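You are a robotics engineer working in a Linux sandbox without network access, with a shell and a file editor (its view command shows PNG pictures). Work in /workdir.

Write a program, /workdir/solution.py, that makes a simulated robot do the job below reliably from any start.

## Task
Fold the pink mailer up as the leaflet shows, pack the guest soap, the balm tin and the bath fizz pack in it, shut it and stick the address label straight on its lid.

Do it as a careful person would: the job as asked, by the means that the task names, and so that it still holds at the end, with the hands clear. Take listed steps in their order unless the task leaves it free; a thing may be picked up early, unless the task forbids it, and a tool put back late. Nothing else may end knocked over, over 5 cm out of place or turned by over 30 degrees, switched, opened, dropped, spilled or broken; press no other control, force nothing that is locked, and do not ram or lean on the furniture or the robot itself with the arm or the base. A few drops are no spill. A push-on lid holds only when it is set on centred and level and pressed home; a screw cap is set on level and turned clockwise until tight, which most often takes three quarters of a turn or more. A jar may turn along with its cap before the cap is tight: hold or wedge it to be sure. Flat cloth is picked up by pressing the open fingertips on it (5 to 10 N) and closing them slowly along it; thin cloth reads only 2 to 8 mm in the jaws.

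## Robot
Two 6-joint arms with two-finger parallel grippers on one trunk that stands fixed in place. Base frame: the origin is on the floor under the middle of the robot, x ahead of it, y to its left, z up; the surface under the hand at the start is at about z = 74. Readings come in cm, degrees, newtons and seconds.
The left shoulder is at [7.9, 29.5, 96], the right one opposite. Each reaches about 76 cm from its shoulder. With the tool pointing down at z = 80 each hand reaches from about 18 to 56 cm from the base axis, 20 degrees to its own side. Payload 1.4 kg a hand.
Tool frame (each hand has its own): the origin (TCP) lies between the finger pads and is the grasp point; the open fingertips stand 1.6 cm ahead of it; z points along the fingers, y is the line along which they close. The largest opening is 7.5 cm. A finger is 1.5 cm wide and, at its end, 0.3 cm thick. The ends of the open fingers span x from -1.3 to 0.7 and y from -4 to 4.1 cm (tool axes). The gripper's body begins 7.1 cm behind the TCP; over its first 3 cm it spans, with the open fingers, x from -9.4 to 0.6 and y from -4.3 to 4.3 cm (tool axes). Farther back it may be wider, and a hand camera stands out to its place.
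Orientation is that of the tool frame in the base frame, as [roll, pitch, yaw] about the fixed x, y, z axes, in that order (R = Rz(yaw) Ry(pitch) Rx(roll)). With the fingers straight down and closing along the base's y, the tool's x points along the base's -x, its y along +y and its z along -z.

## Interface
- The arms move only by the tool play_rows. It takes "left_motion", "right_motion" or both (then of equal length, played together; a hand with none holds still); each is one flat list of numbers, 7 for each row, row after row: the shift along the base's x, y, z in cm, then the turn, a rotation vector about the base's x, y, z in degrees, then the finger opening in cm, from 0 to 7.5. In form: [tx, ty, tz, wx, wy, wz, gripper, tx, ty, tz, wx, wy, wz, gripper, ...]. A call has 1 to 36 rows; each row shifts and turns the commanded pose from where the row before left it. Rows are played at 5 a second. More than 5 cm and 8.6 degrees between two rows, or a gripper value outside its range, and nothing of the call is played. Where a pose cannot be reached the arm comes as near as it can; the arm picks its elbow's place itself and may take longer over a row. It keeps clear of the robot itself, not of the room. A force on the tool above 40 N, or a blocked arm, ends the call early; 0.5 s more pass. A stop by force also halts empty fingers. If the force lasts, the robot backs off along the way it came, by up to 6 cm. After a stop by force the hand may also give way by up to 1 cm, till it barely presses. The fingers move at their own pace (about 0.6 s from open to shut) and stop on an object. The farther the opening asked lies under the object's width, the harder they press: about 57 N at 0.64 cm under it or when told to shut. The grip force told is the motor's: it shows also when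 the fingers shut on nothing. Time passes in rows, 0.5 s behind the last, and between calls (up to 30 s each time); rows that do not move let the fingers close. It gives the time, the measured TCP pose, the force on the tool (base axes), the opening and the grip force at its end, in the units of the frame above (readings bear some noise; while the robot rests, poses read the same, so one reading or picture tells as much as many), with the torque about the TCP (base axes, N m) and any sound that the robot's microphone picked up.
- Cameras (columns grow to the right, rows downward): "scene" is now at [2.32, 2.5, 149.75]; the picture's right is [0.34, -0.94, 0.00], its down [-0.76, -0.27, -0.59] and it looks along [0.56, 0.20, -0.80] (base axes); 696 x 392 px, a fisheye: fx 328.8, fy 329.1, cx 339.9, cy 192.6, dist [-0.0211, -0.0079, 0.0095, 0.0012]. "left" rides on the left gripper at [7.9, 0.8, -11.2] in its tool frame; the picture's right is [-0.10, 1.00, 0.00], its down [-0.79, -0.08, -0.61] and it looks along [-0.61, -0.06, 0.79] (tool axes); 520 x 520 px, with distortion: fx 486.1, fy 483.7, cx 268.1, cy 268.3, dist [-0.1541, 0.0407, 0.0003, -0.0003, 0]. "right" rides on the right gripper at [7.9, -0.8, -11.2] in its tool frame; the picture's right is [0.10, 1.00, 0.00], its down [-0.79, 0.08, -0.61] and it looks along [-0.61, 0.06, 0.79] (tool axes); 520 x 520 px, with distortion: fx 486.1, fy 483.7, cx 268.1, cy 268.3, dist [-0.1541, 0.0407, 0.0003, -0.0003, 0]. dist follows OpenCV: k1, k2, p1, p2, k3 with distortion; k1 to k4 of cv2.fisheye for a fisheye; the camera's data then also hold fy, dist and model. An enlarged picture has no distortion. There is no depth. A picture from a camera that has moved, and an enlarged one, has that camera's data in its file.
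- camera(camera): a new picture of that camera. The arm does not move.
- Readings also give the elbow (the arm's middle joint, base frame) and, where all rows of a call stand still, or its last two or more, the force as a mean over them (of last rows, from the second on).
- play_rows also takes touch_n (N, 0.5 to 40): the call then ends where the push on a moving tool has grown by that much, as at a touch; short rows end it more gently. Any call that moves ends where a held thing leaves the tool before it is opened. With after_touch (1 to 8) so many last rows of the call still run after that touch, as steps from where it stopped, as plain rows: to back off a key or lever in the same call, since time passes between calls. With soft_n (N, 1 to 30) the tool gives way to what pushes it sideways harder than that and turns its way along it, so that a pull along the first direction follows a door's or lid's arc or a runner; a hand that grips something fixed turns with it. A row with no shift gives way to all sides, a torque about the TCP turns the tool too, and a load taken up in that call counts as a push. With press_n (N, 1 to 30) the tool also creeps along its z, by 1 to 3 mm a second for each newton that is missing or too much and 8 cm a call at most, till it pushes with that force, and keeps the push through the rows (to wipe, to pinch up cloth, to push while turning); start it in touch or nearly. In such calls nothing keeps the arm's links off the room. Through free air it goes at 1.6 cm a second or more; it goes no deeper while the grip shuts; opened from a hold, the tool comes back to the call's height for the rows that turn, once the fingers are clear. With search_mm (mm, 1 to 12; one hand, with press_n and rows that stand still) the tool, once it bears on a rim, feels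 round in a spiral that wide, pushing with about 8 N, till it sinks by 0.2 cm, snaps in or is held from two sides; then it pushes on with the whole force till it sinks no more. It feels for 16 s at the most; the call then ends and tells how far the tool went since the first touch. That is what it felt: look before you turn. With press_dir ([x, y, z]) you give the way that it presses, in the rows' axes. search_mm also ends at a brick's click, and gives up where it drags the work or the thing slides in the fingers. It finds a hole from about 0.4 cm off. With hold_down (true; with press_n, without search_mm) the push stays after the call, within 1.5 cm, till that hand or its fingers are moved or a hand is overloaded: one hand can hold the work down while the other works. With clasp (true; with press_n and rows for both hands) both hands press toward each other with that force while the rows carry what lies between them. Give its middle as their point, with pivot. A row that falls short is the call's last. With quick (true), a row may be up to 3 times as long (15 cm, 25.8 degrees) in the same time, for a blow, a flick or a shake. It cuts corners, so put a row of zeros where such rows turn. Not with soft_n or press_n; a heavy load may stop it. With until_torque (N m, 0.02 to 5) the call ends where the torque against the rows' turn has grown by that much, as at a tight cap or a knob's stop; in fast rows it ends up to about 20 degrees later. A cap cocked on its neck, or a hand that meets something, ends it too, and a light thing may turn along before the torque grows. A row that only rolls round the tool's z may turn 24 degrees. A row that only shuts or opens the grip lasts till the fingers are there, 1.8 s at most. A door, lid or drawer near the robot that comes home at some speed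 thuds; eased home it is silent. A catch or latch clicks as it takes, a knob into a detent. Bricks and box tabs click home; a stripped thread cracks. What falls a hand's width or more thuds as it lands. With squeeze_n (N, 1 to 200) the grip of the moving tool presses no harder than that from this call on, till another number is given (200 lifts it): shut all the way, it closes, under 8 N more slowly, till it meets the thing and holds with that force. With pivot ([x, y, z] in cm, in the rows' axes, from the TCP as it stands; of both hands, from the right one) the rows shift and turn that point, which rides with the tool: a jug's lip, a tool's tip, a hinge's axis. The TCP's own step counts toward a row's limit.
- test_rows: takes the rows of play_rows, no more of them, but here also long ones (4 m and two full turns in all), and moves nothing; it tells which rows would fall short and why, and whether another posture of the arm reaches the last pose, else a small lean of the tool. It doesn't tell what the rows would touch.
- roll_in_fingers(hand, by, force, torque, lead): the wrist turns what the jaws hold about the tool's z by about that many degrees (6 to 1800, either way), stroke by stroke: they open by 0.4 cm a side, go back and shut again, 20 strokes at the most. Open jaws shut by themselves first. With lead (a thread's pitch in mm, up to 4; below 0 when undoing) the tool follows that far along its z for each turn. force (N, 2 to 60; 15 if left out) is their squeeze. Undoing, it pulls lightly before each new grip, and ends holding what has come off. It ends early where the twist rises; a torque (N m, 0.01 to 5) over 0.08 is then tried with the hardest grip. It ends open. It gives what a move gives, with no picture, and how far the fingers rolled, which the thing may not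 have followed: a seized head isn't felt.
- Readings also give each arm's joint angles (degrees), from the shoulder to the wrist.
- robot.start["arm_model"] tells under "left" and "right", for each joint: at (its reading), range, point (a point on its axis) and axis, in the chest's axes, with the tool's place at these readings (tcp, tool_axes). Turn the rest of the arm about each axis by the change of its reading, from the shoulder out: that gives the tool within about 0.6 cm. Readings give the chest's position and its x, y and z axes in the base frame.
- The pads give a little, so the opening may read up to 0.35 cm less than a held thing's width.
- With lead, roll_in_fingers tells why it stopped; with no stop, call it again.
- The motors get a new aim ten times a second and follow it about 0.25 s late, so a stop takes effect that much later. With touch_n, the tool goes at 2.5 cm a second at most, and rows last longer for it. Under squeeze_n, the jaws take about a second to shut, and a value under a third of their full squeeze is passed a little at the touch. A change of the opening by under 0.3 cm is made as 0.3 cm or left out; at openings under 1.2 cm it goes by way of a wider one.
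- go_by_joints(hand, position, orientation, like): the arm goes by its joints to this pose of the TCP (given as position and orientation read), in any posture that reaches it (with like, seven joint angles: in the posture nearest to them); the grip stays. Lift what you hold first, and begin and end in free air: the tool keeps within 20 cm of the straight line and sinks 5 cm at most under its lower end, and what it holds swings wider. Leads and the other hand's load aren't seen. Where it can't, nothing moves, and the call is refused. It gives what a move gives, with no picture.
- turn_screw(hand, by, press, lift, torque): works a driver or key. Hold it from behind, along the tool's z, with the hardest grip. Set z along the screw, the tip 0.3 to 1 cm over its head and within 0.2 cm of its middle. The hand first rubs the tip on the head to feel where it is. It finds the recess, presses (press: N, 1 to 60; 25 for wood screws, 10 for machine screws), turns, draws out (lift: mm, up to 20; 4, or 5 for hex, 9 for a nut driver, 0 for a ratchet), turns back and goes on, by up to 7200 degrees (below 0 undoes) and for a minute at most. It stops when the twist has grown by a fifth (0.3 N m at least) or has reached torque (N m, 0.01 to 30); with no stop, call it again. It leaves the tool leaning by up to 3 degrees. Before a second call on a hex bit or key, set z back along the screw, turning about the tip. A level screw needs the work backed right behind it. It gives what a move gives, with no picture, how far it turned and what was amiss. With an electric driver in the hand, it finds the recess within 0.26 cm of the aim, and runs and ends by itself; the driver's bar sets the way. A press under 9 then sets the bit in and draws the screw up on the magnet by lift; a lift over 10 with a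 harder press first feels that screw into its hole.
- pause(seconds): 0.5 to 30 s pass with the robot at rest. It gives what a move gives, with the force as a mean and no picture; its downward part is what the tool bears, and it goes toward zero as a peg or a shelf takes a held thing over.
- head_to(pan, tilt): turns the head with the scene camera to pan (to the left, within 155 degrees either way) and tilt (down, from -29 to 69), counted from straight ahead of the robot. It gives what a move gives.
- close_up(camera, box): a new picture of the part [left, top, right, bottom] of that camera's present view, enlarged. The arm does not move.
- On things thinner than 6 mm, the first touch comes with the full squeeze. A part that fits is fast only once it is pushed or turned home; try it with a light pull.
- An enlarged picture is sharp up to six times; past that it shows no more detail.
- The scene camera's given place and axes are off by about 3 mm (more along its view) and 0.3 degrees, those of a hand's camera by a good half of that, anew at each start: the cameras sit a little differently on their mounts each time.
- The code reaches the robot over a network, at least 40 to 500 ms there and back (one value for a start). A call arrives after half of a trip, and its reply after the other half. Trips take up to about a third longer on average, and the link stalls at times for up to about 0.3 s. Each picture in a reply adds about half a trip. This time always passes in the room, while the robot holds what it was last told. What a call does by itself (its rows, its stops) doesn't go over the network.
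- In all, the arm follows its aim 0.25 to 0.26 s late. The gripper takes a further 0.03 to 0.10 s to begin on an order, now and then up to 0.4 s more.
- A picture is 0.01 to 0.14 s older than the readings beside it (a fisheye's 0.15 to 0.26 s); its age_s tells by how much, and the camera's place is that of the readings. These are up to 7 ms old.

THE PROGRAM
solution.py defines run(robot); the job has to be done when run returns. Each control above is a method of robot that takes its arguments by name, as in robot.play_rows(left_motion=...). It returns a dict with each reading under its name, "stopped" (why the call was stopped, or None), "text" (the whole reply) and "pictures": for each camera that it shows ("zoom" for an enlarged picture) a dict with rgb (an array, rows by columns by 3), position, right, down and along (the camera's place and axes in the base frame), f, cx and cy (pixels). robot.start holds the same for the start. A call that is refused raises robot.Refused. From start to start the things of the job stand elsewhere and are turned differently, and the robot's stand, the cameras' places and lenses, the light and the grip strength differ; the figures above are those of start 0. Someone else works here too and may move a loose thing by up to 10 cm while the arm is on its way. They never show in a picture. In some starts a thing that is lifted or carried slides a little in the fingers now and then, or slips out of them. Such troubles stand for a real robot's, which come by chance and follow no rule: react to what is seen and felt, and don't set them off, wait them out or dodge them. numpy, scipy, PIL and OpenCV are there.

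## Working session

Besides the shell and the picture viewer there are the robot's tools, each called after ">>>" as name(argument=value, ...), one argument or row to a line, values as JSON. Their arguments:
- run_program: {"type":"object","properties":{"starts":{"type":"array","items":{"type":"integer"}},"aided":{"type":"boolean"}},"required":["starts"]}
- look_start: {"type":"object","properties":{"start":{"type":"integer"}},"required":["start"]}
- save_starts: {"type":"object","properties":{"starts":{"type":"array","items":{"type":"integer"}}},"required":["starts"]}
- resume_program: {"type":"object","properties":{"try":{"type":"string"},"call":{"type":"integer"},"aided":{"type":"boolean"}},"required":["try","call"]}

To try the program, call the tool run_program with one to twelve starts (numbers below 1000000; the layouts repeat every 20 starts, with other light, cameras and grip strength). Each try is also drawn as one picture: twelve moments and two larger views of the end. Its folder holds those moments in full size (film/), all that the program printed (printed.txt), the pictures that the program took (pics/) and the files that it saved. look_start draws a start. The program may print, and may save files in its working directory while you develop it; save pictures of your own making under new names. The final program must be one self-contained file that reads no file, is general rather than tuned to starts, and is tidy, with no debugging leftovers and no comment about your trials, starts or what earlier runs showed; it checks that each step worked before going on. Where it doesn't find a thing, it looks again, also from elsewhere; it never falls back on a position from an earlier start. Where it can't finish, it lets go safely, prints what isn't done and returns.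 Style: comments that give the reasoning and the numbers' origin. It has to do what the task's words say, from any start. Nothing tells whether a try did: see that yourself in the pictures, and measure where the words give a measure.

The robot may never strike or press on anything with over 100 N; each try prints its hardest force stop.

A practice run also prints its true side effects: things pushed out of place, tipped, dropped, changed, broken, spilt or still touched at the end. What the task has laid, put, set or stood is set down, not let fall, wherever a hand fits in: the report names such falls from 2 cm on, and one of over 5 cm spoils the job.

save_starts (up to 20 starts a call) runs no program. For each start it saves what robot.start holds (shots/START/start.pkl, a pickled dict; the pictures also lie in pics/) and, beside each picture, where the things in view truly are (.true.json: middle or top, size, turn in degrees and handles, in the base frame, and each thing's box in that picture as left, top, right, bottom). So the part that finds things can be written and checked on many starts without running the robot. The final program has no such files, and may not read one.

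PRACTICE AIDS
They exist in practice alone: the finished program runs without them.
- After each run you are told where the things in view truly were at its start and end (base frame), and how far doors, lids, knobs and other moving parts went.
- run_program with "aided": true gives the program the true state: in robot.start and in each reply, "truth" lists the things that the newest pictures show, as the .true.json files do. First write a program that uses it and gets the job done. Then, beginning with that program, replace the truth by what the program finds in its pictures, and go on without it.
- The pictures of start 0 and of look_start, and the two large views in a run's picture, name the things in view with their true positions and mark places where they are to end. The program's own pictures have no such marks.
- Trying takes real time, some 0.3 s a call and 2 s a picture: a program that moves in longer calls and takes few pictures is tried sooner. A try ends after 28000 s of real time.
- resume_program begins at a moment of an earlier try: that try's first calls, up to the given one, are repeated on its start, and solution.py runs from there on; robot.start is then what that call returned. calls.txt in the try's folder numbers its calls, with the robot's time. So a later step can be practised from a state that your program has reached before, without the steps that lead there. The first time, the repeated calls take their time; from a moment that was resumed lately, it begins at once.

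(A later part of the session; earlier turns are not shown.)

```bash
cd /workdir && sed -n 1,330p dev/e_job.py
```

```text
# ---- The steps -------------------------------------------------------------------------------------------------------------------------------------

# The middle of the pads in tool axes.
PAD = np.array([-0.5, 0, 0.3])
# The moment (N cm) that bends 1 cm of crease, from the force readings.
CREASE = 1.35
# For each gift: u and v of its place, which leaves room for the fingers and for the tuck behind the front wall; how far before its middle it is
# gripped; and the hand's lean, which keeps the fingers off the lid and the front wall.
BERTHS = {"guest soap": (2.6, -2.2, 0.9, 44), "bath fizz pack": (0.5, 3.6, 0.7, 34), TIN: (-1.7, -2.2, 0, 28)}
# As on the leaflet: the long side from front to back, 2 cm right of the lid's middle.
LABEL_SPOT = pose(p=(0, -1.9, 5.4))


def cosd(deg):
    return np.cos(np.radians(deg))


def sind(deg):
    return np.sin(np.radians(deg))


def jaws(camera, lean=0, roll=0):
    """Tool axes: from fingers straight down with the camera toward that heading, the hand leans to the camera's side
    (the pads keep their planes) and rolls to the left of it (one fingertip rises over the other)."""
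    return rot(Z, camera) @ rot(X, -roll) @ rot(Y, lean) @ np.diag([1., -1, -1])


def fingertip(R, toward, width):
    """The lowest corner of the fingertip that lies toward a direction, on its pad."""
    return np.array([-np.clip(4 * R[2, 0], -0.6, 0.6), np.sign(R[:, 1] @ toward) * width / 2, 1.6])


def side_panels(hand):
    return hand + " outer", hand + " top", hand + " inner"


def raised(T, by):
    return pose(p=by * Z) @ T


def label_grip(side, turn):
    """The tool's place on the flat label, turned from its length, with the camera to one side."""
    return tool((-3, 0, 0), rot(Z, turn) @ np.c_[side * Y, side * Z, X])


def pitched(grip, pitch):
    """The same grip with the label's end bent up."""
    return about((-3, 0, 0), Y, pitch) @ grip


class Steps(Watch):
    """The single steps. Their places follow from the panels' outlines, with about 1 cm of clearance for the arms' errors."""

    def expect(self, condition, complaint):
        if not condition:
            raise Failed(complaint)

    def at(self, p, R, point=TIP):
        """The TCP pose for a place and tool axes that are given in the mailer's frame."""
        return self.box @ tool(p, R, point)

    def land(self, hand, T, width, push):
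        """Set the fingertips down at T. The last 6 mm are made by the push alone, so that it comes out right wherever they touch."""
        rise = jacobian(hand, ik(hand, T)[0], TIP + push.force[3:])[2]
        hover = Push(0.006 / (rise @ np.radians(rise / STIFFNESS)) * Z, TIP + push.force[3:])
        self.approach(hand, (raised(T, 7), width))
        self.go(hand, BRISK, (raised(T, 0.7), hover), SLOW, T, width, Push(), push)

    def hold(self, hand, u, v, R, force, against=0):
        """Pin the base to the table with shut fingertips; 20 N keep it there while a crease is bent."""
        point, self.holder = fingertip(R, X, 0), hand
        self.land(hand, self.at((u, v, CARD), R, point), 0, Push(self.box[:3, :3] @ (-against, 0, -force), point))

    def grasp(self, hand, what, thinnest, thickest, rest=3, **how):
        self.go(hand, 0, rest=rest, **how)
        self.expect(thinnest <= self.arm[hand].width <= thickest, f"the {what} is not in the fingers")

    def let_go(self, hand, *path):
        """Take the push off where the hand really is, so that it does not flick the card, and leave."""
        now = self.arm[hand].now
        self.go(hand, (raised(now, 0.3), Push()), BRISK, raised(now, 2), *path)

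    def follow(self, hand, path, stride=1.5, limit=5.0):
        """Push along a path of (pose, opening, push). The wrist yields by about 1 cm for each newton, so the hand goes
        by strides from where it has really got to, and adds force while it lags. Gives the index that it has reached."""
        arm = self.arm[hand]
        spots = np.array([apply(T, push.point) for T, _, push in path])
        run = np.r_[0, np.cumsum(np.linalg.norm(np.diff(spots, axis=0), axis=1))]
        reached, aimed, extra, last = 0, 0, 0.0, len(path) - 1
        for _ in range(5 + int(1.6 * run[-1] / stride)):
            T, width, push = path[aimed]
            along = unit(push.force[:3])
            self.go(hand, (T, width, Push(push.force[:3] + extra * along, push.point)), speed=8, rest=0)
            tip = apply(arm.now, push.point)
            reached = np.linalg.norm(spots - tip, axis=1).argmin()
            lag = (spots[aimed] - tip) @ along
            if aimed == last and (lag < 0.4 or extra > 2):
                return last
            extra = np.clip((extra if lag > 0.2 else min(extra, extra / 2)) + lag, -0.8 * np.linalg.norm(push.force[:3]), limit)
            aimed = max(aimed, min(last, np.searchsorted(run, run[reached] + stride)))
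        return reached

    def drag(self, goal, spots, heading):
        """Both hands press on the flat blank and slide it toward goal. It clings to the table as much as to the fingertips,
        so it follows only 60% of their way; after 8 cm they would leave their panels."""
        starts = apply(self.box, [(*spot, CARD) for spot in spots])
        whole = np.linalg.norm(apply(goal @ inv(self.box), starts) - starts, axis=1).max()
        goal, paths = blend(self.box, goal, 1 / np.ceil(whole / 8)), {}
        for hand, start, end in zip(HANDS, starts, apply(goal @ inv(self.box), starts)):
            R, way = jaws(SIDE[hand] * heading, np.interp(start[0], (25, 55), (15, 40))), (end - start) / 0.6
            point = fingertip(R, X, 0)
            self.land(hand, tool(start - 0.2 * way, R, point), 2, Push(-7 * Z, point))
            start[2] = max(start[2], apply(self.arm[hand].now, point)[2])
            paths[hand] = [Pace(max(2, np.linalg.norm(way) / 2)), (tool(start - 0.2 * way, R, point), Push(3.3 * unit(way) - 7 * Z, point)),
                           tool(start + 0.8 * way, R, point)]
        self.move(paths, rest=2)
        self.box = goal
        self.move({hand: [(raised(arm.now, 0.3), Push()), BRISK, raised(arm.now, 7)] for hand, arm in self.arm.items()}, rest=0)
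        self.park(*HANDS)
        self.look()

    def lay_back(self, hand, heading, start, end, v):
        """Pinch a cloth at (start, v), lift it and lay it back at (end, v), while the other hand keeps the blank from going along. So far out, the
        hand has to lean nearly flat."""
        def over(u, z, tilt):
            return self.at((u, v, z), aim(heading, tilt), point)

        s, other, point = SIDE[hand], OTHER[hand], fingertip(aim(heading, 46), X, 0)
        self.hold(other, 0, -5 * s, jaws(-100 * s, 36), 18)
        self.land(hand, over(start, 0.5, 46), 7, Push(-6 * Z, point))
        self.go(hand, *range(6, -1, -1), 0, STEADY, (over(start + 1, 6, 49), Push()), rest=0)
        self.go(hand, STEADY, (over(end, 7, 62), Push(2 * self.box[:3, 0])), (over(end, 4.8, 62), Push()),
                OPEN, OPEN, OPEN, over(end, 12, 62), rest=0)
        self.let_go(other, raised(self.arm[other].now, 7))
        self.park(*HANDS)
        self.look()

    def flick(self, hand, spot, out, R, turns):
        """Crease a flat flap: a fingertip on the table is drawn against the cut edge and takes it up by friction.
        turns gives the angles to reach; its last panel bears the spot."""
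        point, panel = fingertip(R, out, 4.2), list(turns)[-1]

        def step(share):
            F = panel_poses({name: share * angle for name, angle in turns.items()})[panel]
            return self.at(apply(F, (*spot, -CARD / 2) - 0.2 * out), R, point), Push((self.box @ F)[:3, :3] @ (share * Z - 5 * out), point)

        T, push = step(0)
        wide = fingertip(R, out, 6.6)
        self.land(hand, self.at((*spot, 0) + out, R, wide), 6.6, Push(-4.5 * Z, wide))
        self.go(hand, (T, 4.2, Push(push.force[:3] - 4.5 * Z, point)), 4.2, rest=0)
        self.go(hand, Pace(4), push, *map(step, np.linspace(0.12, 1, 8)), rest=2)
        self.go(hand, STEADY, (raised(step(0.85)[0], 1.5), Push()), rest=0)

    def sweep(self, hand, hinge, out, span, attitude, start, end):
        """Fold a raised flap right over: the outer finger's pad raises it by its edge, then the fingertip presses it down.
        For each angle of the flap, attitude gives the tool's axes, the opening and how far the fingertip reaches past the edge."""
        def spoke(angle):
            return out * cosd(angle) + Z * sind(angle)

        def step(angle):
            R, width, overlap = attitude(angle)
            point, length, slope = fingertip(R, out, width), 5.35, 90 - np.degrees(np.arcsin(abs(R[2, 1])))
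            square = max(angle, min(80, slope + 10))
            tip = length * spoke(angle) - overlap * spoke(max(angle, slope)) + CARD * angle / 180 * Z
            lever = np.interp(angle, (slope - 10, slope + 10), (length, 3.75)) * cosd(square - angle)
            return self.at(hinge + tip, R, point), width, Push(self.box[:3, :3] @ spoke(square + 90) * CREASE * span / lever, point)

        self.follow(hand, [step(angle) for angle in np.arange(start, end + 1, 2.0)])

    def fold_back_ear(self, hand):
        """Bend a back ear over to 170 degrees, from where it springs back to upright. It then serves as the mailer's handle."""
        s, other, ear = SIDE[hand], OTHER[hand], hand + " back ear"
        R = jaws(180, 4, -8 * s)
        point = fingertip(R, s * Y, 2.6)
        self.hold(other, 2.8, -7 * s, jaws(-90 * s, 36), 20)
        if self.angles[ear] < 20:
            self.flick(hand, (8, s * 13.8), s * Y, R, {ear: 70})
        self.go(hand, TRAVEL, (self.at((8, s * 14.7, 7.3), R, point), 2.6), STEADY, self.at((8, s * 14.7, 0.8), R, point), rest=0)
        self.sweep(hand, (8.0, s * 8.48, 0), s * Y, 4.85, lambda angle: (R, 2.6, np.interp(angle, (20, 45, 90), (1.3, 2.2, 1.6))), 22, 170)
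        self.let_go(hand, raised(self.arm[hand].goal, 8))
        self.angles[ear] = 92
        self.let_go(other, self.at((1.5, -9 * s, 9), jaws(-100 * s, 25)))
        self.park(*HANDS)
        self.look(ear)

    def stroke(self, hand, place, stay=False):
        """The hand takes its upright back ear, turns the back wall up with it as far as the hand can lean, and sets the mailer down at place. With
        stay it keeps holding the wall upright; else it eases the wall back to where the crease rests."""
        start, wall, ear, arm = self.box, self.angles["back"], hand + " back ear", self.arm[hand]

        def ear_pose(box, angle):
            return box @ panel_poses({"back": angle, ear: 90})[ear]

        def grasp(lean):
            return self.at(apply(ear_pose(np.eye(4), wall), (min(8.7, 7.4 + wall / 25), 12.4 * SIDE[hand], 0)), jaws(180, lean), PAD)

        def carried(angle, height, share=1):
            # While the wall is low, it reaches far back with lid and tuck (21 cm), so the mailer keeps short of its place.
            short = pose(p=21 * min(0, cosd(36) - cosd(angle)) * X) @ place
            return raised(ear_pose(blend(start, short, min(1, share)), angle) @ grip, height)

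        def swung(swing, beyond=0):
            return place @ pose(p=beyond * X) @ about((5.65, 8.48 * SIDE[hand], 0), Z, swing * SIDE[hand])

        def upright(angle, *swing):
            return ear_pose(swung(*swing), angle) @ grip

        lean = max(-12, wall - 48) if stay else -12
        while ik(hand, grasp(lean))[1] < 5 and lean < 15:
            lean += 2
        self.approach(hand, (raised(grasp(lean + 12), 4.5), 3.5))
        self.go(hand, STEADY, raised(grasp(lean + 8), 2), grasp(lean), rest=2)
        self.grasp(hand, ear, 0.1, 0.6)
        grip = inv(ear_pose(start, wall)) @ arm.now
        top = min(wall + 50 - lean, 86)
        self.go(hand, STEADY, *(carried(angle, 1.0, (angle - wall) / 40) for angle in np.linspace(wall + 5, top, 6)))
        if stay:
            self.box, self.angles["back"], self.holder = swung(-4), 87, hand
            # The ear is a hinge, so a mailer that is carried forward trails askew: going beyond the place and back leaves about 4 degrees.
            # The swing takes up the ear's play and leaves the hand turned outward, clear of the other wrist.
            beyond = np.clip(0.4 * (inv(start) @ place)[0, 3], 0, 3)
            self.go(hand, STEADY, raised(upright(88, 7, beyond), 0.5), raised(upright(90, -5), 0.5),
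                    (upright(93, -5), Push(-12 * Z, PAD)), (upright(87, -5), Push(-8 * Z, PAD)))
        else:
            self.angles["back"] = rest = 0.54 * top - 9
            self.go(hand, STEADY, *(carried(angle, 0.5) for angle in np.linspace(top, rest, 4)))
            self.box = arm.goal @ inv(ear_pose(pose(p=0.5 * Z), rest) @ grip)
            self.go(hand, 3.5, raised(arm.goal, 3))
        self.look("back")
        self.expect(not stay or self.angles["back"] > 76, "the ear has turned in the fingers")

    def lower_back(self, hand):
        """Ease the back wall to its rest before its ear is let go: if it springs back, the lid's swing tips the mailer over."""
        held = inv(self.box) @ self.arm[hand].now
        way = (self.box @ pose(p=-turn / 15 * X) @ about((5.65, 0, 0), Y, turn) @ held for turn in range(9, 46, 9))
        self.go(hand, (self.box @ held, Push()), STEADY, *(T for T in way if ik(hand, T)[1] > 2))
        self.box = self.box @ pose(p=-3 * X)
        self.angles["back"] = 42

    def fold_front(self, hand):
        """A press on the half-raised lid rocks the mailer, so that a finger gets under the front wall. The wall is bent till its ears meet the table,
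        and is kept there for some seconds, as a crease sets with time."""
        s, other = SIDE[hand], OTHER[hand]
        leaning, hinge = jaws(-120 * s, 40, 15 * s), np.array([-5.65, 3.7 * s, 0])

        def attitude(angle):
            lean, roll, width, overlap = (np.interp(angle, (20, 50, 95, 135), marks) for marks in
                                          ((14, 14, 24, 34), (29, 29, 22, 22), (5, 5, 3.5, 2), (1.3, 2.2, 2.2, 1.6)))
            return jaws(87 * s, lean, roll * s), width, overlap

        def on_lid(change):
            lid = panel_poses({"back": self.angles["back"] + change})["lid"]
            return self.at(apply(lid, (14.5, -2 * s, CARD / 2)), leaning, fingertip(leaning, X, 0))

        def under(u, z):
            R, width, _ = attitude(0)
            return self.at((u, hinge[1], z), R, fingertip(R, -X, width)), width

        way = self.at((-11, 15 * s, 9), jaws(90 * s, 25, 8 * s)), under(-11.5, 6), STEADY, under(-11.5, 3)
        if self.angles["front"] < 18:
            self.approach(other, (raised(on_lid(20), 5), 0))
            self.go(other, BRISK, on_lid(10), SLOW, on_lid(-13))
            self.go(hand, TRAVEL, *way, under(-9.4, 0.8))
            self.go(other, SLOW, on_lid(5), rest=0)
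            self.hold(other, 2.2, -0.3 * s, leaning, 24, 2.5)
        else:
            self.hold(other, 2.2, -0.3 * s, leaning, 24, 2.5)
            self.go(hand, TRAVEL, *way, under(-11.5, 1.2))
        self.sweep(hand, hinge, -X, 17.2, attitude, max(22, self.angles["front"] - 15), 140)
        arm = self.arm[hand]
        for rest in (2, 2, 4, 18):
            self.go(hand, (arm.now, Push(self.box[:3, :3] @ (9, 0, -17), TIP + arm.push[3:])), rest=rest)
        self.let_go(hand, raised(self.arm[hand].goal, 7))
        self.angles.update({"front": 85, "left front ear": -14, "right front ear": -14})
        self.park(hand)
        self.let_go(other, raised(self.arm[other].now, 9))
        self.park(other)
        self.look("front", "left front ear", "right front ear", "back")

    def fold_front_ear(self, hand):
        """Shut fingertips sweep the ear round its upright crease, almost flat against the wall. The push leaves the wall leaning out a little."""
        s, other = SIDE[hand], OTHER[hand]
        hinge, first, last = np.array([-5.65, s * 8.48, 1.8]), pose(jaws(110 * s, 32, -8 * s)), pose(jaws(100 * s, 45, -6 * s))

        def step(angle):
            spoke, across = np.array([sind(angle), s * cosd(angle), 0]), np.array([cosd(angle), -s * sind(angle), 0])
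            R, radius = blend(first, last, np.clip(angle / 160, 0, 1))[:3, :3], np.interp(angle, (40, 110), (4.1, 3.4))
            force = np.interp(angle, (-25, 10), (0.1, 1)) * CREASE * 4.85 / radius
            return self.at(hinge + radius * spoke - 0.7 * across, R), 0, Push(self.box[:3, :3] @ across * force)

        self.hold(other, -3.6, -4.3 * s, jaws(-100 * s, 30, -2 * s), 22)
        ahead = self.at((-11.3, 12.4 * s, 1.8), first[:3, :3])
        self.go(hand, TRAVEL, (raised(ahead, 6), 0), STEADY, ahead, rest=0)
        self.follow(hand, [step(angle) for angle in np.arange(-25, 177, 3.0)], stride=2.5, limit=2)
        self.angles.update({hand + " front ear": 92, "front": 76})
        self.go(hand, (step(165)[0], Push()), *(step(angle)[0] for angle in (140, 110, 70)), BRISK, raised(step(70)[0], 7))
        self.let_go(other, raised(self.arm[other].now, 9))
        self.park(*HANDS)
        self.look("front", hand + " front ear")

    def stand_front(self, hand):
        """Push the front wall upright: its ears have to stand inside the side walls' creases."""
        s, other = SIDE[hand], OTHER[hand]
        R = jaws(100 * s, 38)
        self.hold(other, -1, -3.5 * s, jaws(-100 * s, 32), 20)
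        self.go(hand, TRAVEL, (self.at((-9.5, 6 * s, 9), R), 0), BRISK, self.at((-9.5, 4 * s, 4), R), STEADY,
                (self.at((-6, 4 * s, 4), R), Push(5 * self.box[:3, 0])), rest=4)
        self.go(hand, (self.at((-8.5, 4 * s, 4.3), R), Push()), BRISK, self.at((-8.5, 8 * s, 10), R), rest=0)
        self.angles["front"] = 87
        self.let_go(other, raised(self.arm[other].now, 9))
        self.park(*HANDS)
        self.look("front")

    def hold_wall(self, hand, u=-0.5, z=2.8, lean=39):
        """Hold the box by a rolled side wall (three layers of card) and press it on the table."""
        T = self.at((u, SIDE[hand] * 8.48, z), jaws(180, lean), PAD)
        self.approach(hand, (raised(T, 6), 3.4))
        self.go(hand, BRISK, T)
        self.grasp(hand, "side wall", 0.5, 1.3)
        self.holder = hand
        self.go(hand, Push(-12 * Z, PAD))
        self.look()

    def leave(self, hand, width=4):
        """Take the push off, open the fingers and rise."""
        arm = self.arm[hand]
        self.go(hand, (arm.now, Push()), width, width, BRISK, reachable(hand, raised(arm.now, 6)), squeeze_n=200)
```

```bash
cd /workdir && sed -n 330,660p dev/e_job.py
```

```text
    def astride(self, hand, out, z, roll, width, inward=0, up=0):
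        """The hand astride its side wall: the inner fingertip's place, the outward roll, the opening and the push."""
        s = SIDE[hand]
        R = jaws(180, 38, -s * roll)
        point = fingertip(R, -s * Y, width)
        return self.at((-0.1, s * out, z), R, point), width, Push(self.box[:3, :3] @ (0, -s * inward, up), point)

    def roll_over(self, hand):
        """The holder tilts the mailer so that a finger gets under the side's end. One sweep, up, inward over the ears and down, then bends its three
        creases. The marks are arguments of astride; the second set takes up a side that has sprung half open."""
        s, other, step = SIDE[hand], OTHER[hand], partial(self.astride, hand)
        holder = self.arm[other]
        held, before, flat = holder.goal, holder.now, self.angles[hand + " outer"] < 25
        self.angles.update(zip(side_panels(hand), (49, 51, 61)))
        if flat:
            self.go(hand, TRAVEL, step(21.5, 8, 15, 0), BRISK, step(22, 2.5, 25, 0))
            self.go(other, self.box @ about((0, -9 * s, 0), X, 8 * s) @ inv(self.box) @ held)
            self.go(hand, step(20.5, 1.7, 28, 0), step(18.3, 1.7, 28, 0))
            self.move({other: [held], hand: [step(18, 1.7, 28, 0, 1.5, 0.5)]})
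            self.box = pose(p=(holder.now - before)[:3, 3] * (1, 1, 0)) @ self.box
            marks = [(17.6, 1.9, 28, 0, 1, 1.2), (15.5, 4.2, 28, 0, 1.3, 1.1), (12.5, 6.8, 25, 2, 1.4, 0.4), (9.6, 7.8, 22, 4, 2.5, -0.3),
                     (7.2, 8, 20, 5, 3, -1.5), (5.4, 7.2, 18, 5.2, 2.2, -2.6), (4.7, 5.7, 15, 5, 1.2, -3.2)]
        else:
            self.go(hand, TRAVEL, step(13, 12, 25, 5), BRISK, step(12, 5.8, 35, 5))
            marks = [(11, 5.8, 35, 5, 1, 0), (7.3, 6.4, 35, 5.2, 2, -0.3), (5, 6.1, 29, 5.2, 2.3, -1.3), (4.7, 5.4, 20, 5, 1.2, -3.2)]
        marks = np.array(marks + [(4.7, 4, 12, 4.5, 0.3, -3.5), (5.4, 2.6, 7, 3.7, -0.3, -3.5), (6.2, 1.8, 1, 2.9, -0.8, -3.3)])
        self.follow(hand, [step(*(a + t * (b - a))) for a, b in zip(marks, marks[1:]) for t in np.linspace(0.125, 1, 8)], stride=2.5, limit=2)
        self.expect(apply(self.arm[hand].now, TIP)[2] < self.table + 3.5, "the inner wall has not gone down")

    def seat_tabs(self, hand):
        """The slots have only 1 mm of play. A light squeeze brings the tabs over them, and the pads, sliding down the wall, drag them in.
        Where they jam on the base before that, a hard squeeze forces them on, and the next round finds the crease easier."""
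        arm, step, clicks = self.arm[hand], partial(self.astride, hand), self.clicks
        for _ in range(4):
            self.go(hand, step(7, 1.8, 0, 2), SLOW, step(8.5, 1.9, 0, 0), rest=6, squeeze_n=12)
            self.expect(arm.width > 0.5, "the side wall is not in the fingers")
            self.go(hand, SLOW, step(8.5, 1.6, 0, 0, 0, -9), step(8.5, 1, 0, 0, 0, -18), rest=2)
            if self.clicks == clicks:
                self.go(hand, 0, rest=6, squeeze_n=200)
            self.go(hand, (arm.now, Push()), 2.6, 2.6, squeeze_n=200, rest=0)
            if self.clicks > clicks:
                break
            self.go(hand, step(6.2, 1.8, 0, 2.9), rest=3)
        self.leave(hand, 2.6)
        self.park(hand)
        self.expect(self.clicks > clicks, "the tabs did not click")
        self.angles.update(zip(side_panels(hand), (90, 80, 100)))

    def nudge_ear(self, hand, u):
        """Push an ear that has strayed outward back past its place; it springs back to about square."""
        R = jaws(100 * SIDE[hand], 38)
        first, *way = (self.at((u, v * SIDE[hand], z), R) for v, z in ((14.5, 8), (14.5, 1.8), (7.8, 1.8), (12, 1.8), (12, 8)))
        self.go(hand, TRAVEL, (first, 0), BRISK, *way, rest=0)

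    def roll_side(self, hand):
        """Roll a side wall, from whatever state it is in, over two ears that stand square."""
        self.expect(self.rolled or self.angles["front"] > 79, "the front wall leans out")
        if self.angles[hand + " outer"] < 25:
            ears = {hand + " front ear": -2.5, hand + " back ear": 2.5}
            self.park(hand)
            self.look(*ears)
            for ear, u in ears.items():
                if self.angles[ear] < 77:
                    self.nudge_ear(hand, u)
                self.angles[ear] = 88
        if self.angles[hand + " outer"] < 72:
            self.roll_over(hand)
        else:
            self.go(hand, TRAVEL, self.astride(hand, 6.5, 8, 0, 4), STEADY, self.astride(hand, 6.5, 1.8, 0, 4), rest=0)
        self.seat_tabs(hand)
        self.rolled += (hand,)
        self.angles.update(front=88.5, back=88.5)
        self.look()

    def shift(self, hand, place, play=1.5):
        """The hand that holds a wall sets the box elsewhere."""
        arm = self.arm[hand]
        if apart(self.box, place) > play:
            T = place @ inv(self.box) @ arm.goal
            self.go(hand, (raised(arm.goal, 0.5), Push()), BRISK, raised(T, 0.5), STEADY, T, Push(-12 * Z, PAD))
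            self.box = place
            self.look()

    def gift_grip(self, name, place, turn=0, roll=0, lean=0):
        """The TCP pose on a gift, with the lower fingertip about 5 mm over what the gift lies on."""
        _, _, ahead, usual = BERTHS[name]
        R = jaws(180, usual + lean, roll)
        return place @ pose(rot(Z, turn)) @ tool((-ahead, 0, 0.55 + 3 * sind(abs(roll))), R, fingertip(R, X, 0))

    def take_gift(self, name, opening, *attitude):
        """The hand's own camera corrects the aim just before the grip, unless the box hides the gift. The squeeze is light, as the wrappers are."""
        arm, gift, (_, width, height) = self.arm["left"], self.places[name], GIFTS[name]
        T = self.gift_grip(name, gift, *attitude)
        self.go("left", TRAVEL, (raised(T, 7), opening), BRISK, raised(T, 3.5), rest=2)
        if not within(self.box, gift, 5.6, 8.8):
            gift = self.confirm("left", name, gift)
            T = self.gift_grip(name, gift, *attitude)
        self.things.pop(name)
        self.go("left", STEADY, raised(T, 2.7), rest=2)
        drift = T[:3, 1] * ((arm.now - arm.goal)[:3, 3] @ T[:3, 1])
        self.go("left", SLOW, pose(p=-0.7 * drift) @ T, rest=2)
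        self.expect(arm.now[2, 3] < T[2, 3] + 1.1, f"a finger came down on the {name}")
        # After a fall the gift may lie on its side.
        self.grasp("left", name, height - 0.4, width + 0.4, squeeze_n=12)
        self.laid -= {name}
        self.taken, self.in_hand = T, inv(arm.now) @ gift
        self.in_hand[1, 3] = (inv(T) @ gift)[1, 3]
        arm.carried = [apply(self.in_hand, BODIES[name])]
        self.go("left", STEADY, raised(T, 2), BRISK, raised(T, 4), rest=0)

    def lay_gift(self, name):
        """The gift may have slid in the fingers, so it is measured there. It is lowered, eased toward the back wall and set down."""
        arm = self.arm["left"]

        def berth():
            return self.box @ pose(p=(*BERTHS[name][:2], CARD))

        for _ in range(3):
            self.go("left", CARRY, raised(self.gift_grip(name, berth()), 7))
            if self.look() < 1:
                break
        self.expect(arm.width > 1, f"the {name} has slipped out of the fingers")
        foot = apply(inv(arm.now), self.confirm("left", name, arm.now @ self.in_hand)[:3, 3])
        T = tool(berth()[:3, 3], self.gift_grip(name, berth())[:3, :3], foot)
        snug = pose(p=1.5 * self.box[:3, 0]) @ T
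        self.go("left", STEADY, raised(T, 6), raised(T, 0.8), SLOW, raised(snug, 0.6), (snug, Push(-Z)), rest=2)
        self.expect(arm.now[2, 3] < T[2, 3] + 1, f"the {name} has landed on something")
        arm.carried, self.places[name], width = (), berth(), arm.width + 0.6
        self.laid |= {name}
        self.go("left", (arm.now, Push()), width, width, STEADY, raised(arm.now, 3), BRISK, raised(arm.now, 8), squeeze_n=200)

    def on_flap(self, spot, out, upright, force):
        """Gives the function that sets a finger on a flap of the upright lid, whose hinge is at spot. Its arguments: the finger's side, the
        fingertip's angle round the hinge, the hand's turn, the opening, the share of the force, the fingertip's distance from the hinge, how far the
        lid gives way and how far the force is turned."""
        axis = np.cross(out, -X)

        def step(finger, angle, turn, width, share, radius, bend=0, veer=0):
            point = fingertip(upright, finger, width)
            tip = apply(panel_poses(self.angles)["lid"], spot) - bend * X + radius * rot(axis, angle) @ out
            return self.at(tip, rot(axis, turn) @ upright, point), width, Push(share * self.box[:3, :3] @ rot(axis, veer) @ force, point)

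        return step

    def twist(self, hand, step, start, share, limit):
        """A push on a flap would bend the lid instead, so its crease is begun by a twist; then the outer finger pushes it past square."""
        turn = min(78, start + 10)
        self.approach(hand, step(X, start - 12, min(78, start + 24), 4, 0, 7.5))
        self.go(hand, STEADY, step(X, start - 35, turn, 4, 0, 3.4), step(X, start, turn, 0, 0, 2.8), 0, 0,
                *(step(X, angle, angle, 0, share, 2.8) for angle in np.linspace(min(78, start + 15), 78, 4)), step(X, 80, 78, 3, 0.8, 3), 3, rest=0)
        self.follow(hand, [step(X, angle, 78, 3, 1, 3) for angle in range(90, 123, 4)], limit=limit)

    def fold_wing(self, hand):
        """After the twist the wing rests at about 60 degrees. One finger then bends it on to 145 while the other backs the lid, which leaves it at
        85: between 83 and 101 it passes inside the side wall."""
        s, wing = SIDE[hand], hand + " wing"
        step = self.on_flap((17.2, s * 7.7, 0), s * Y, jaws(s * 90, 58), (0.5, -3.1 * s, 0))

        def poke(angle):
            turn, width, share, radius, bend = (np.interp(angle, (60, 80, 100, 120, 160), marks) for marks in (
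                (6, 0, 0, 0, 0), (5.5, 5.4, 4.8, 3.6, 2), (0.35, 0.75, 0.8, 1, 1), (3.4, 3.4, 3.1, 2.9, 2.9), (0, 0.4, 0.4, -0.2, 0)))
            return step(-X, angle, turn, width, share, radius, bend, min(0, angle - 99))

        if self.angles[wing] < 45:
            self.twist(hand, step, self.angles[wing], 0, 2.5)
            self.go(hand, 3, rest=10)
            self.go(hand, step(X, 70, 70, 3, 0, 3), step(X, 50, 60, 3, 0, 7), BRISK, step(-X, 40, 20, 6, 0, 7))
            self.angles[wing] = 60
            self.look(wing)
        else:
            self.go(hand, TRAVEL, step(-X, 40, 20, 6, 0, 7), rest=0)
        self.go(hand, step(-X, 48, 12, 6, 0, 3.4))
        self.follow(hand, [poke(angle) for angle in range(65, 143, 3)], stride=1.5, limit=2)
        self.angles[wing] = 143
        self.go(hand, SLOW, step(-X, 147, 0, 2.83, 0, 4.9), rest=20)
        self.go(hand, step(-X, 125, 0, OPEN, 0, 7.3), OPEN, BRISK, step(-X, 55, 0, OPEN, 0, 7.3))
        self.angles[wing] = 86
        self.look(wing)

    def on_ridge(self, lid, lean, width, force=0, depth=2, behind=0):
        """The left hand astride the lid's end, its far finger on the lid and its near one on the tuck."""
        upright = jaws(90, 48)
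        point = fingertip(upright, X, width)
        spot = apply(panel_poses({"back": 90, "lid": lid})["lid"], (21.96 - depth, 1.5, -CARD / 2 - behind))
        return self.at(spot, rot(-Y, lean) @ upright, point), width, Push(-force * Z, point)

    def fold_tuck(self):
        """The tuck would spring back too far to pass the front wall. So the right hand bends it, and the left takes it over while it is bent."""
        step, (left, right) = self.on_flap((21.96, -3.8, 0), Z, jaws(-90, 48), (1.3, 0, -4)), self.arm.values()

        def draw_back():
            back = pose(p=self.box[:3, :3] @ (-4, -2, 0.8)) @ right.now
            self.go("right", (right.now, Push()), STEADY, reachable("right", back),
                    BRISK, reachable("right", pose(p=-6 * self.box[:3, 1]) @ raised(back, 3)), rest=0)
            self.park("right")

        self.twist("right", step, self.angles["tuck"], 1.2, 2)
        # The crease goes on yielding, and past 125 degrees the finger would slide off the tuck: ease the push.
        self.go("right", step(X, 122, 78, 3, 1.12, 3))
        self.angles["tuck"] = 107
        self.look("lid")
        if self.angles["lid"] > 25 or not 13 < apply(right.now, TIP + right.push[3:])[2] - self.table < 16.2:
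            draw_back()
            raise Failed("the tuck is not held bent")
        astride = partial(self.on_ridge, self.angles["lid"], 0)
        self.go("left", TRAVEL, astride(4.9, 0, -4, 2), STEADY, astride(4.9, 0, 0.9, 2),
                SLOW, astride(4.4, 0, 1.2, 1), astride(3.8, 1, 2, 0.4), self.on_ridge(2, 0, 2.9, 1.5))
        self.expect((left.now - left.goal)[2, 3] < 1.2 and left.width < 3.4, "the fingers are not astride the lid's end")
        draw_back()
        self.angles["tuck"] = 127
        self.look("lid")

    def close(self):
        """Swing the lid down with the tuck held in. Once the tuck's end is behind the front wall, the near finger draws out."""
        step = self.on_ridge
        self.go("left", SLOW, step(2, 0, 2.9, 1.5), STEADY, *(step(lid, lid, 2.9, 1.8 + lid / 70) for lid in range(10, 61, 10)),
                SLOW, step(66, 61, 3.1, 2.6), step(71, 58, 3.4, 2.6))
        self.angles.update(back=90, lid=90, tuck=89)
        self.go("left", SLOW, step(73, 42, 4.2, 2.6), step(75, 22, 4.6, 3), rest=0)
        self.press_home()

    def press_lid(self):
        """Press down a lid whose tuck is already behind the front wall."""
        self.approach("left", self.on_ridge(45, 22, 4.6))
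        self.go("left", STEADY, self.on_ridge(70, 22, 4.6), rest=0)
        self.press_home()

    def press_home(self):
        self.go("left", SLOW, self.on_ridge(90, 15, 4.6, 4), self.on_ridge(90, 15, 4.6, 12), rest=5)
        self.let_go("left", raised(self.arm["left"].now, 12))
        self.park("left")

    def is_shut(self):
        """From above, a lid that is ajar looks much like a shut one, so the left camera looks from the side. A loose tuck creeps out within 3 s."""
        if self.angles["lid"] > 45:
            self.look("lid", "tuck")
        if self.angles["lid"] > 45:
            self.angles.update(lid=90, tuck=89)
            self.go("left", TRAVEL, (self.at((0, 14, 9), jaws(90, 42)), OPEN), rest=3)
            likeness = Likeness(self.hand_view("left"), self.wood["left"], self.arm["left"].parts[:4])
            self.angles["lid"] = max(range(90, 0, -3), key=lambda lid: likeness.score(self.box, self.angles | {"lid": lid}))
            print('   lid', self.angles["lid"])  #dev
            self.park("left")
        return self.angles["lid"] > 83

    def swivel(self, turn):
        """Turn the shut box to the left. Pushed at the left end of its back wall, it turns about a point 4 cm right of its middle."""
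        R, pivot = jaws(95, 30), (0, -4.3, 0)
        behind = self.at((7.5, 7, 3), R)
        self.approach("left", (raised(behind, 6), 0))
        self.go("left", STEADY, behind, *(self.box @ about(pivot, Z, angle) @ tool((5.7, 7, 3), R) for angle in np.linspace(0, turn, 4)))
        self.box = self.box @ about(pivot, Z, turn)
        self.go("left", self.at((7.5, 7, 3), R), BRISK, self.at((7.5, 7, 9), R), rest=0)
        self.park("left")
        self.look()

    def take_label(self, grip, pitch):
        """Pinch the label's free end by its faces and peel it upward. A steep hand first scoops the end up with one finger."""
        def held(u, z):
            return label @ pose(p=(u, 0, z)) @ pitched(grip, pitch)

        def under(u, z, width):
            return label @ tool((u, 1, z), R, fingertip(R, -X, width)), width

        label, R = self.places[LABEL], pitched(grip, pitch)[:3, :3]
        if pitch < 60:
            self.go("right", TRAVEL, (held(-1 - 4.5 * cosd(pitch), 4.5 * sind(pitch)), 3.4), rest=2)
            self.go("right", STEADY, held(-2, 0.2), SLOW, held(0, 0.2), rest=2)
            self.go("right", (held(0, 0.3), 1.2), 0, 0, 0, SLOW, held(0, 2), rest=0)
        else:
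            self.go("right", TRAVEL, under(-5, 6, 7.4), STEADY, under(-5.3, 0, 7.4), SLOW, under(-4.7, -1.8, 7.4), rest=2)
            self.go("right", SLOW, under(-3.9, -1.1, 7.4), under(-3.3, 0.5, 6), under(-2.5, 0.6, 2), under(-2.3, 0.4, 1.2), 0, 0, 0, rest=0)
        self.go("right", SLOW, held(0.7, 4), held(0.7, 7), BRISK, held(0.7, 10))

    def press_label(self, u, camera=80):
        """The left fingertips press on the label, so far behind its middle."""
        R = jaws(camera, 45)
        point = fingertip(R, X, 0)
        self.land("left", self.box @ LABEL_SPOT @ tool((u, 0, 0), R, point), 2, Push(-7 * Z, point))

    def smooth_label(self):
        self.press_label(-2.2)
        self.let_go("left", raised(self.arm["left"].now, 8))
        self.park("left")

    def stick_label(self, grip, pitch):
        """The head checks how the label sits in the fingers. Its far end is laid down first, and the left hand presses on it while the right lets go
        and draws out."""
        arm, skew, low = self.arm["right"], np.eye(4), np.interp(-grip[0, 0], (0.35, 0.7), (5, 17))

        def held(rise, z=0):
            return spot @ pose(p=(7.5 - 7.5 * cosd(rise), 0, 7.5 * sind(rise) + z)) @ pitched(inv(skew) @ grip, pitch)

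        def hover():
            self.go("right", CARRY, raised(self.box @ LABEL_SPOT, 12) @ pitched(grip, 14), rest=3)

        self.look()
        unhidden, aside = self.box, arm.goal
        hover()
        # The arm now hides much of the box. If that seems to have moved, the arm goes aside for a clear look.
        if self.look(behind=[apply(arm.now @ inv(grip), BODIES[LABEL] * 1.3)]) < 0.7:
            self.box = unhidden
        else:
            self.go("right", CARRY, aside)
            self.look()
            hover()
        spot = self.box @ LABEL_SPOT
        # The label droops by about 7 degrees.
        expected = arm.now @ inv(grip) @ about((-1.5, 0, 0), Y, 7)
        if (seen := self.seen_at("scene", LABEL, expected)) is not None:
            skew = inv(expected) @ seen
        elif self.seen_at("scene", LABEL, self.places[LABEL]) is not None:
            self.label_held = None
            raise Failed("the label has stayed on its feeder")
        self.go("right", STEADY, held(pitch, 3), SLOW, held(pitch, 1.5), *map(held, np.linspace(pitch, low, 4)))
        self.label_held = None
        self.press_label(2.5, np.interp(grip[1, 2], (-0.7, 0.1), (50, 100)))
        self.go("right", SLOW, (held(low, 0.3), 1.4), 1.4, pose(p=-4.2 * spot[:3, 0]) @ held(low, 0.3), rest=0)
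        self.let_go("left", raised(self.arm["left"].now, 7))
        self.park("left")
        self.go("right", BRISK, raised(arm.goal, 3), rest=0)
        self.park("right")
```

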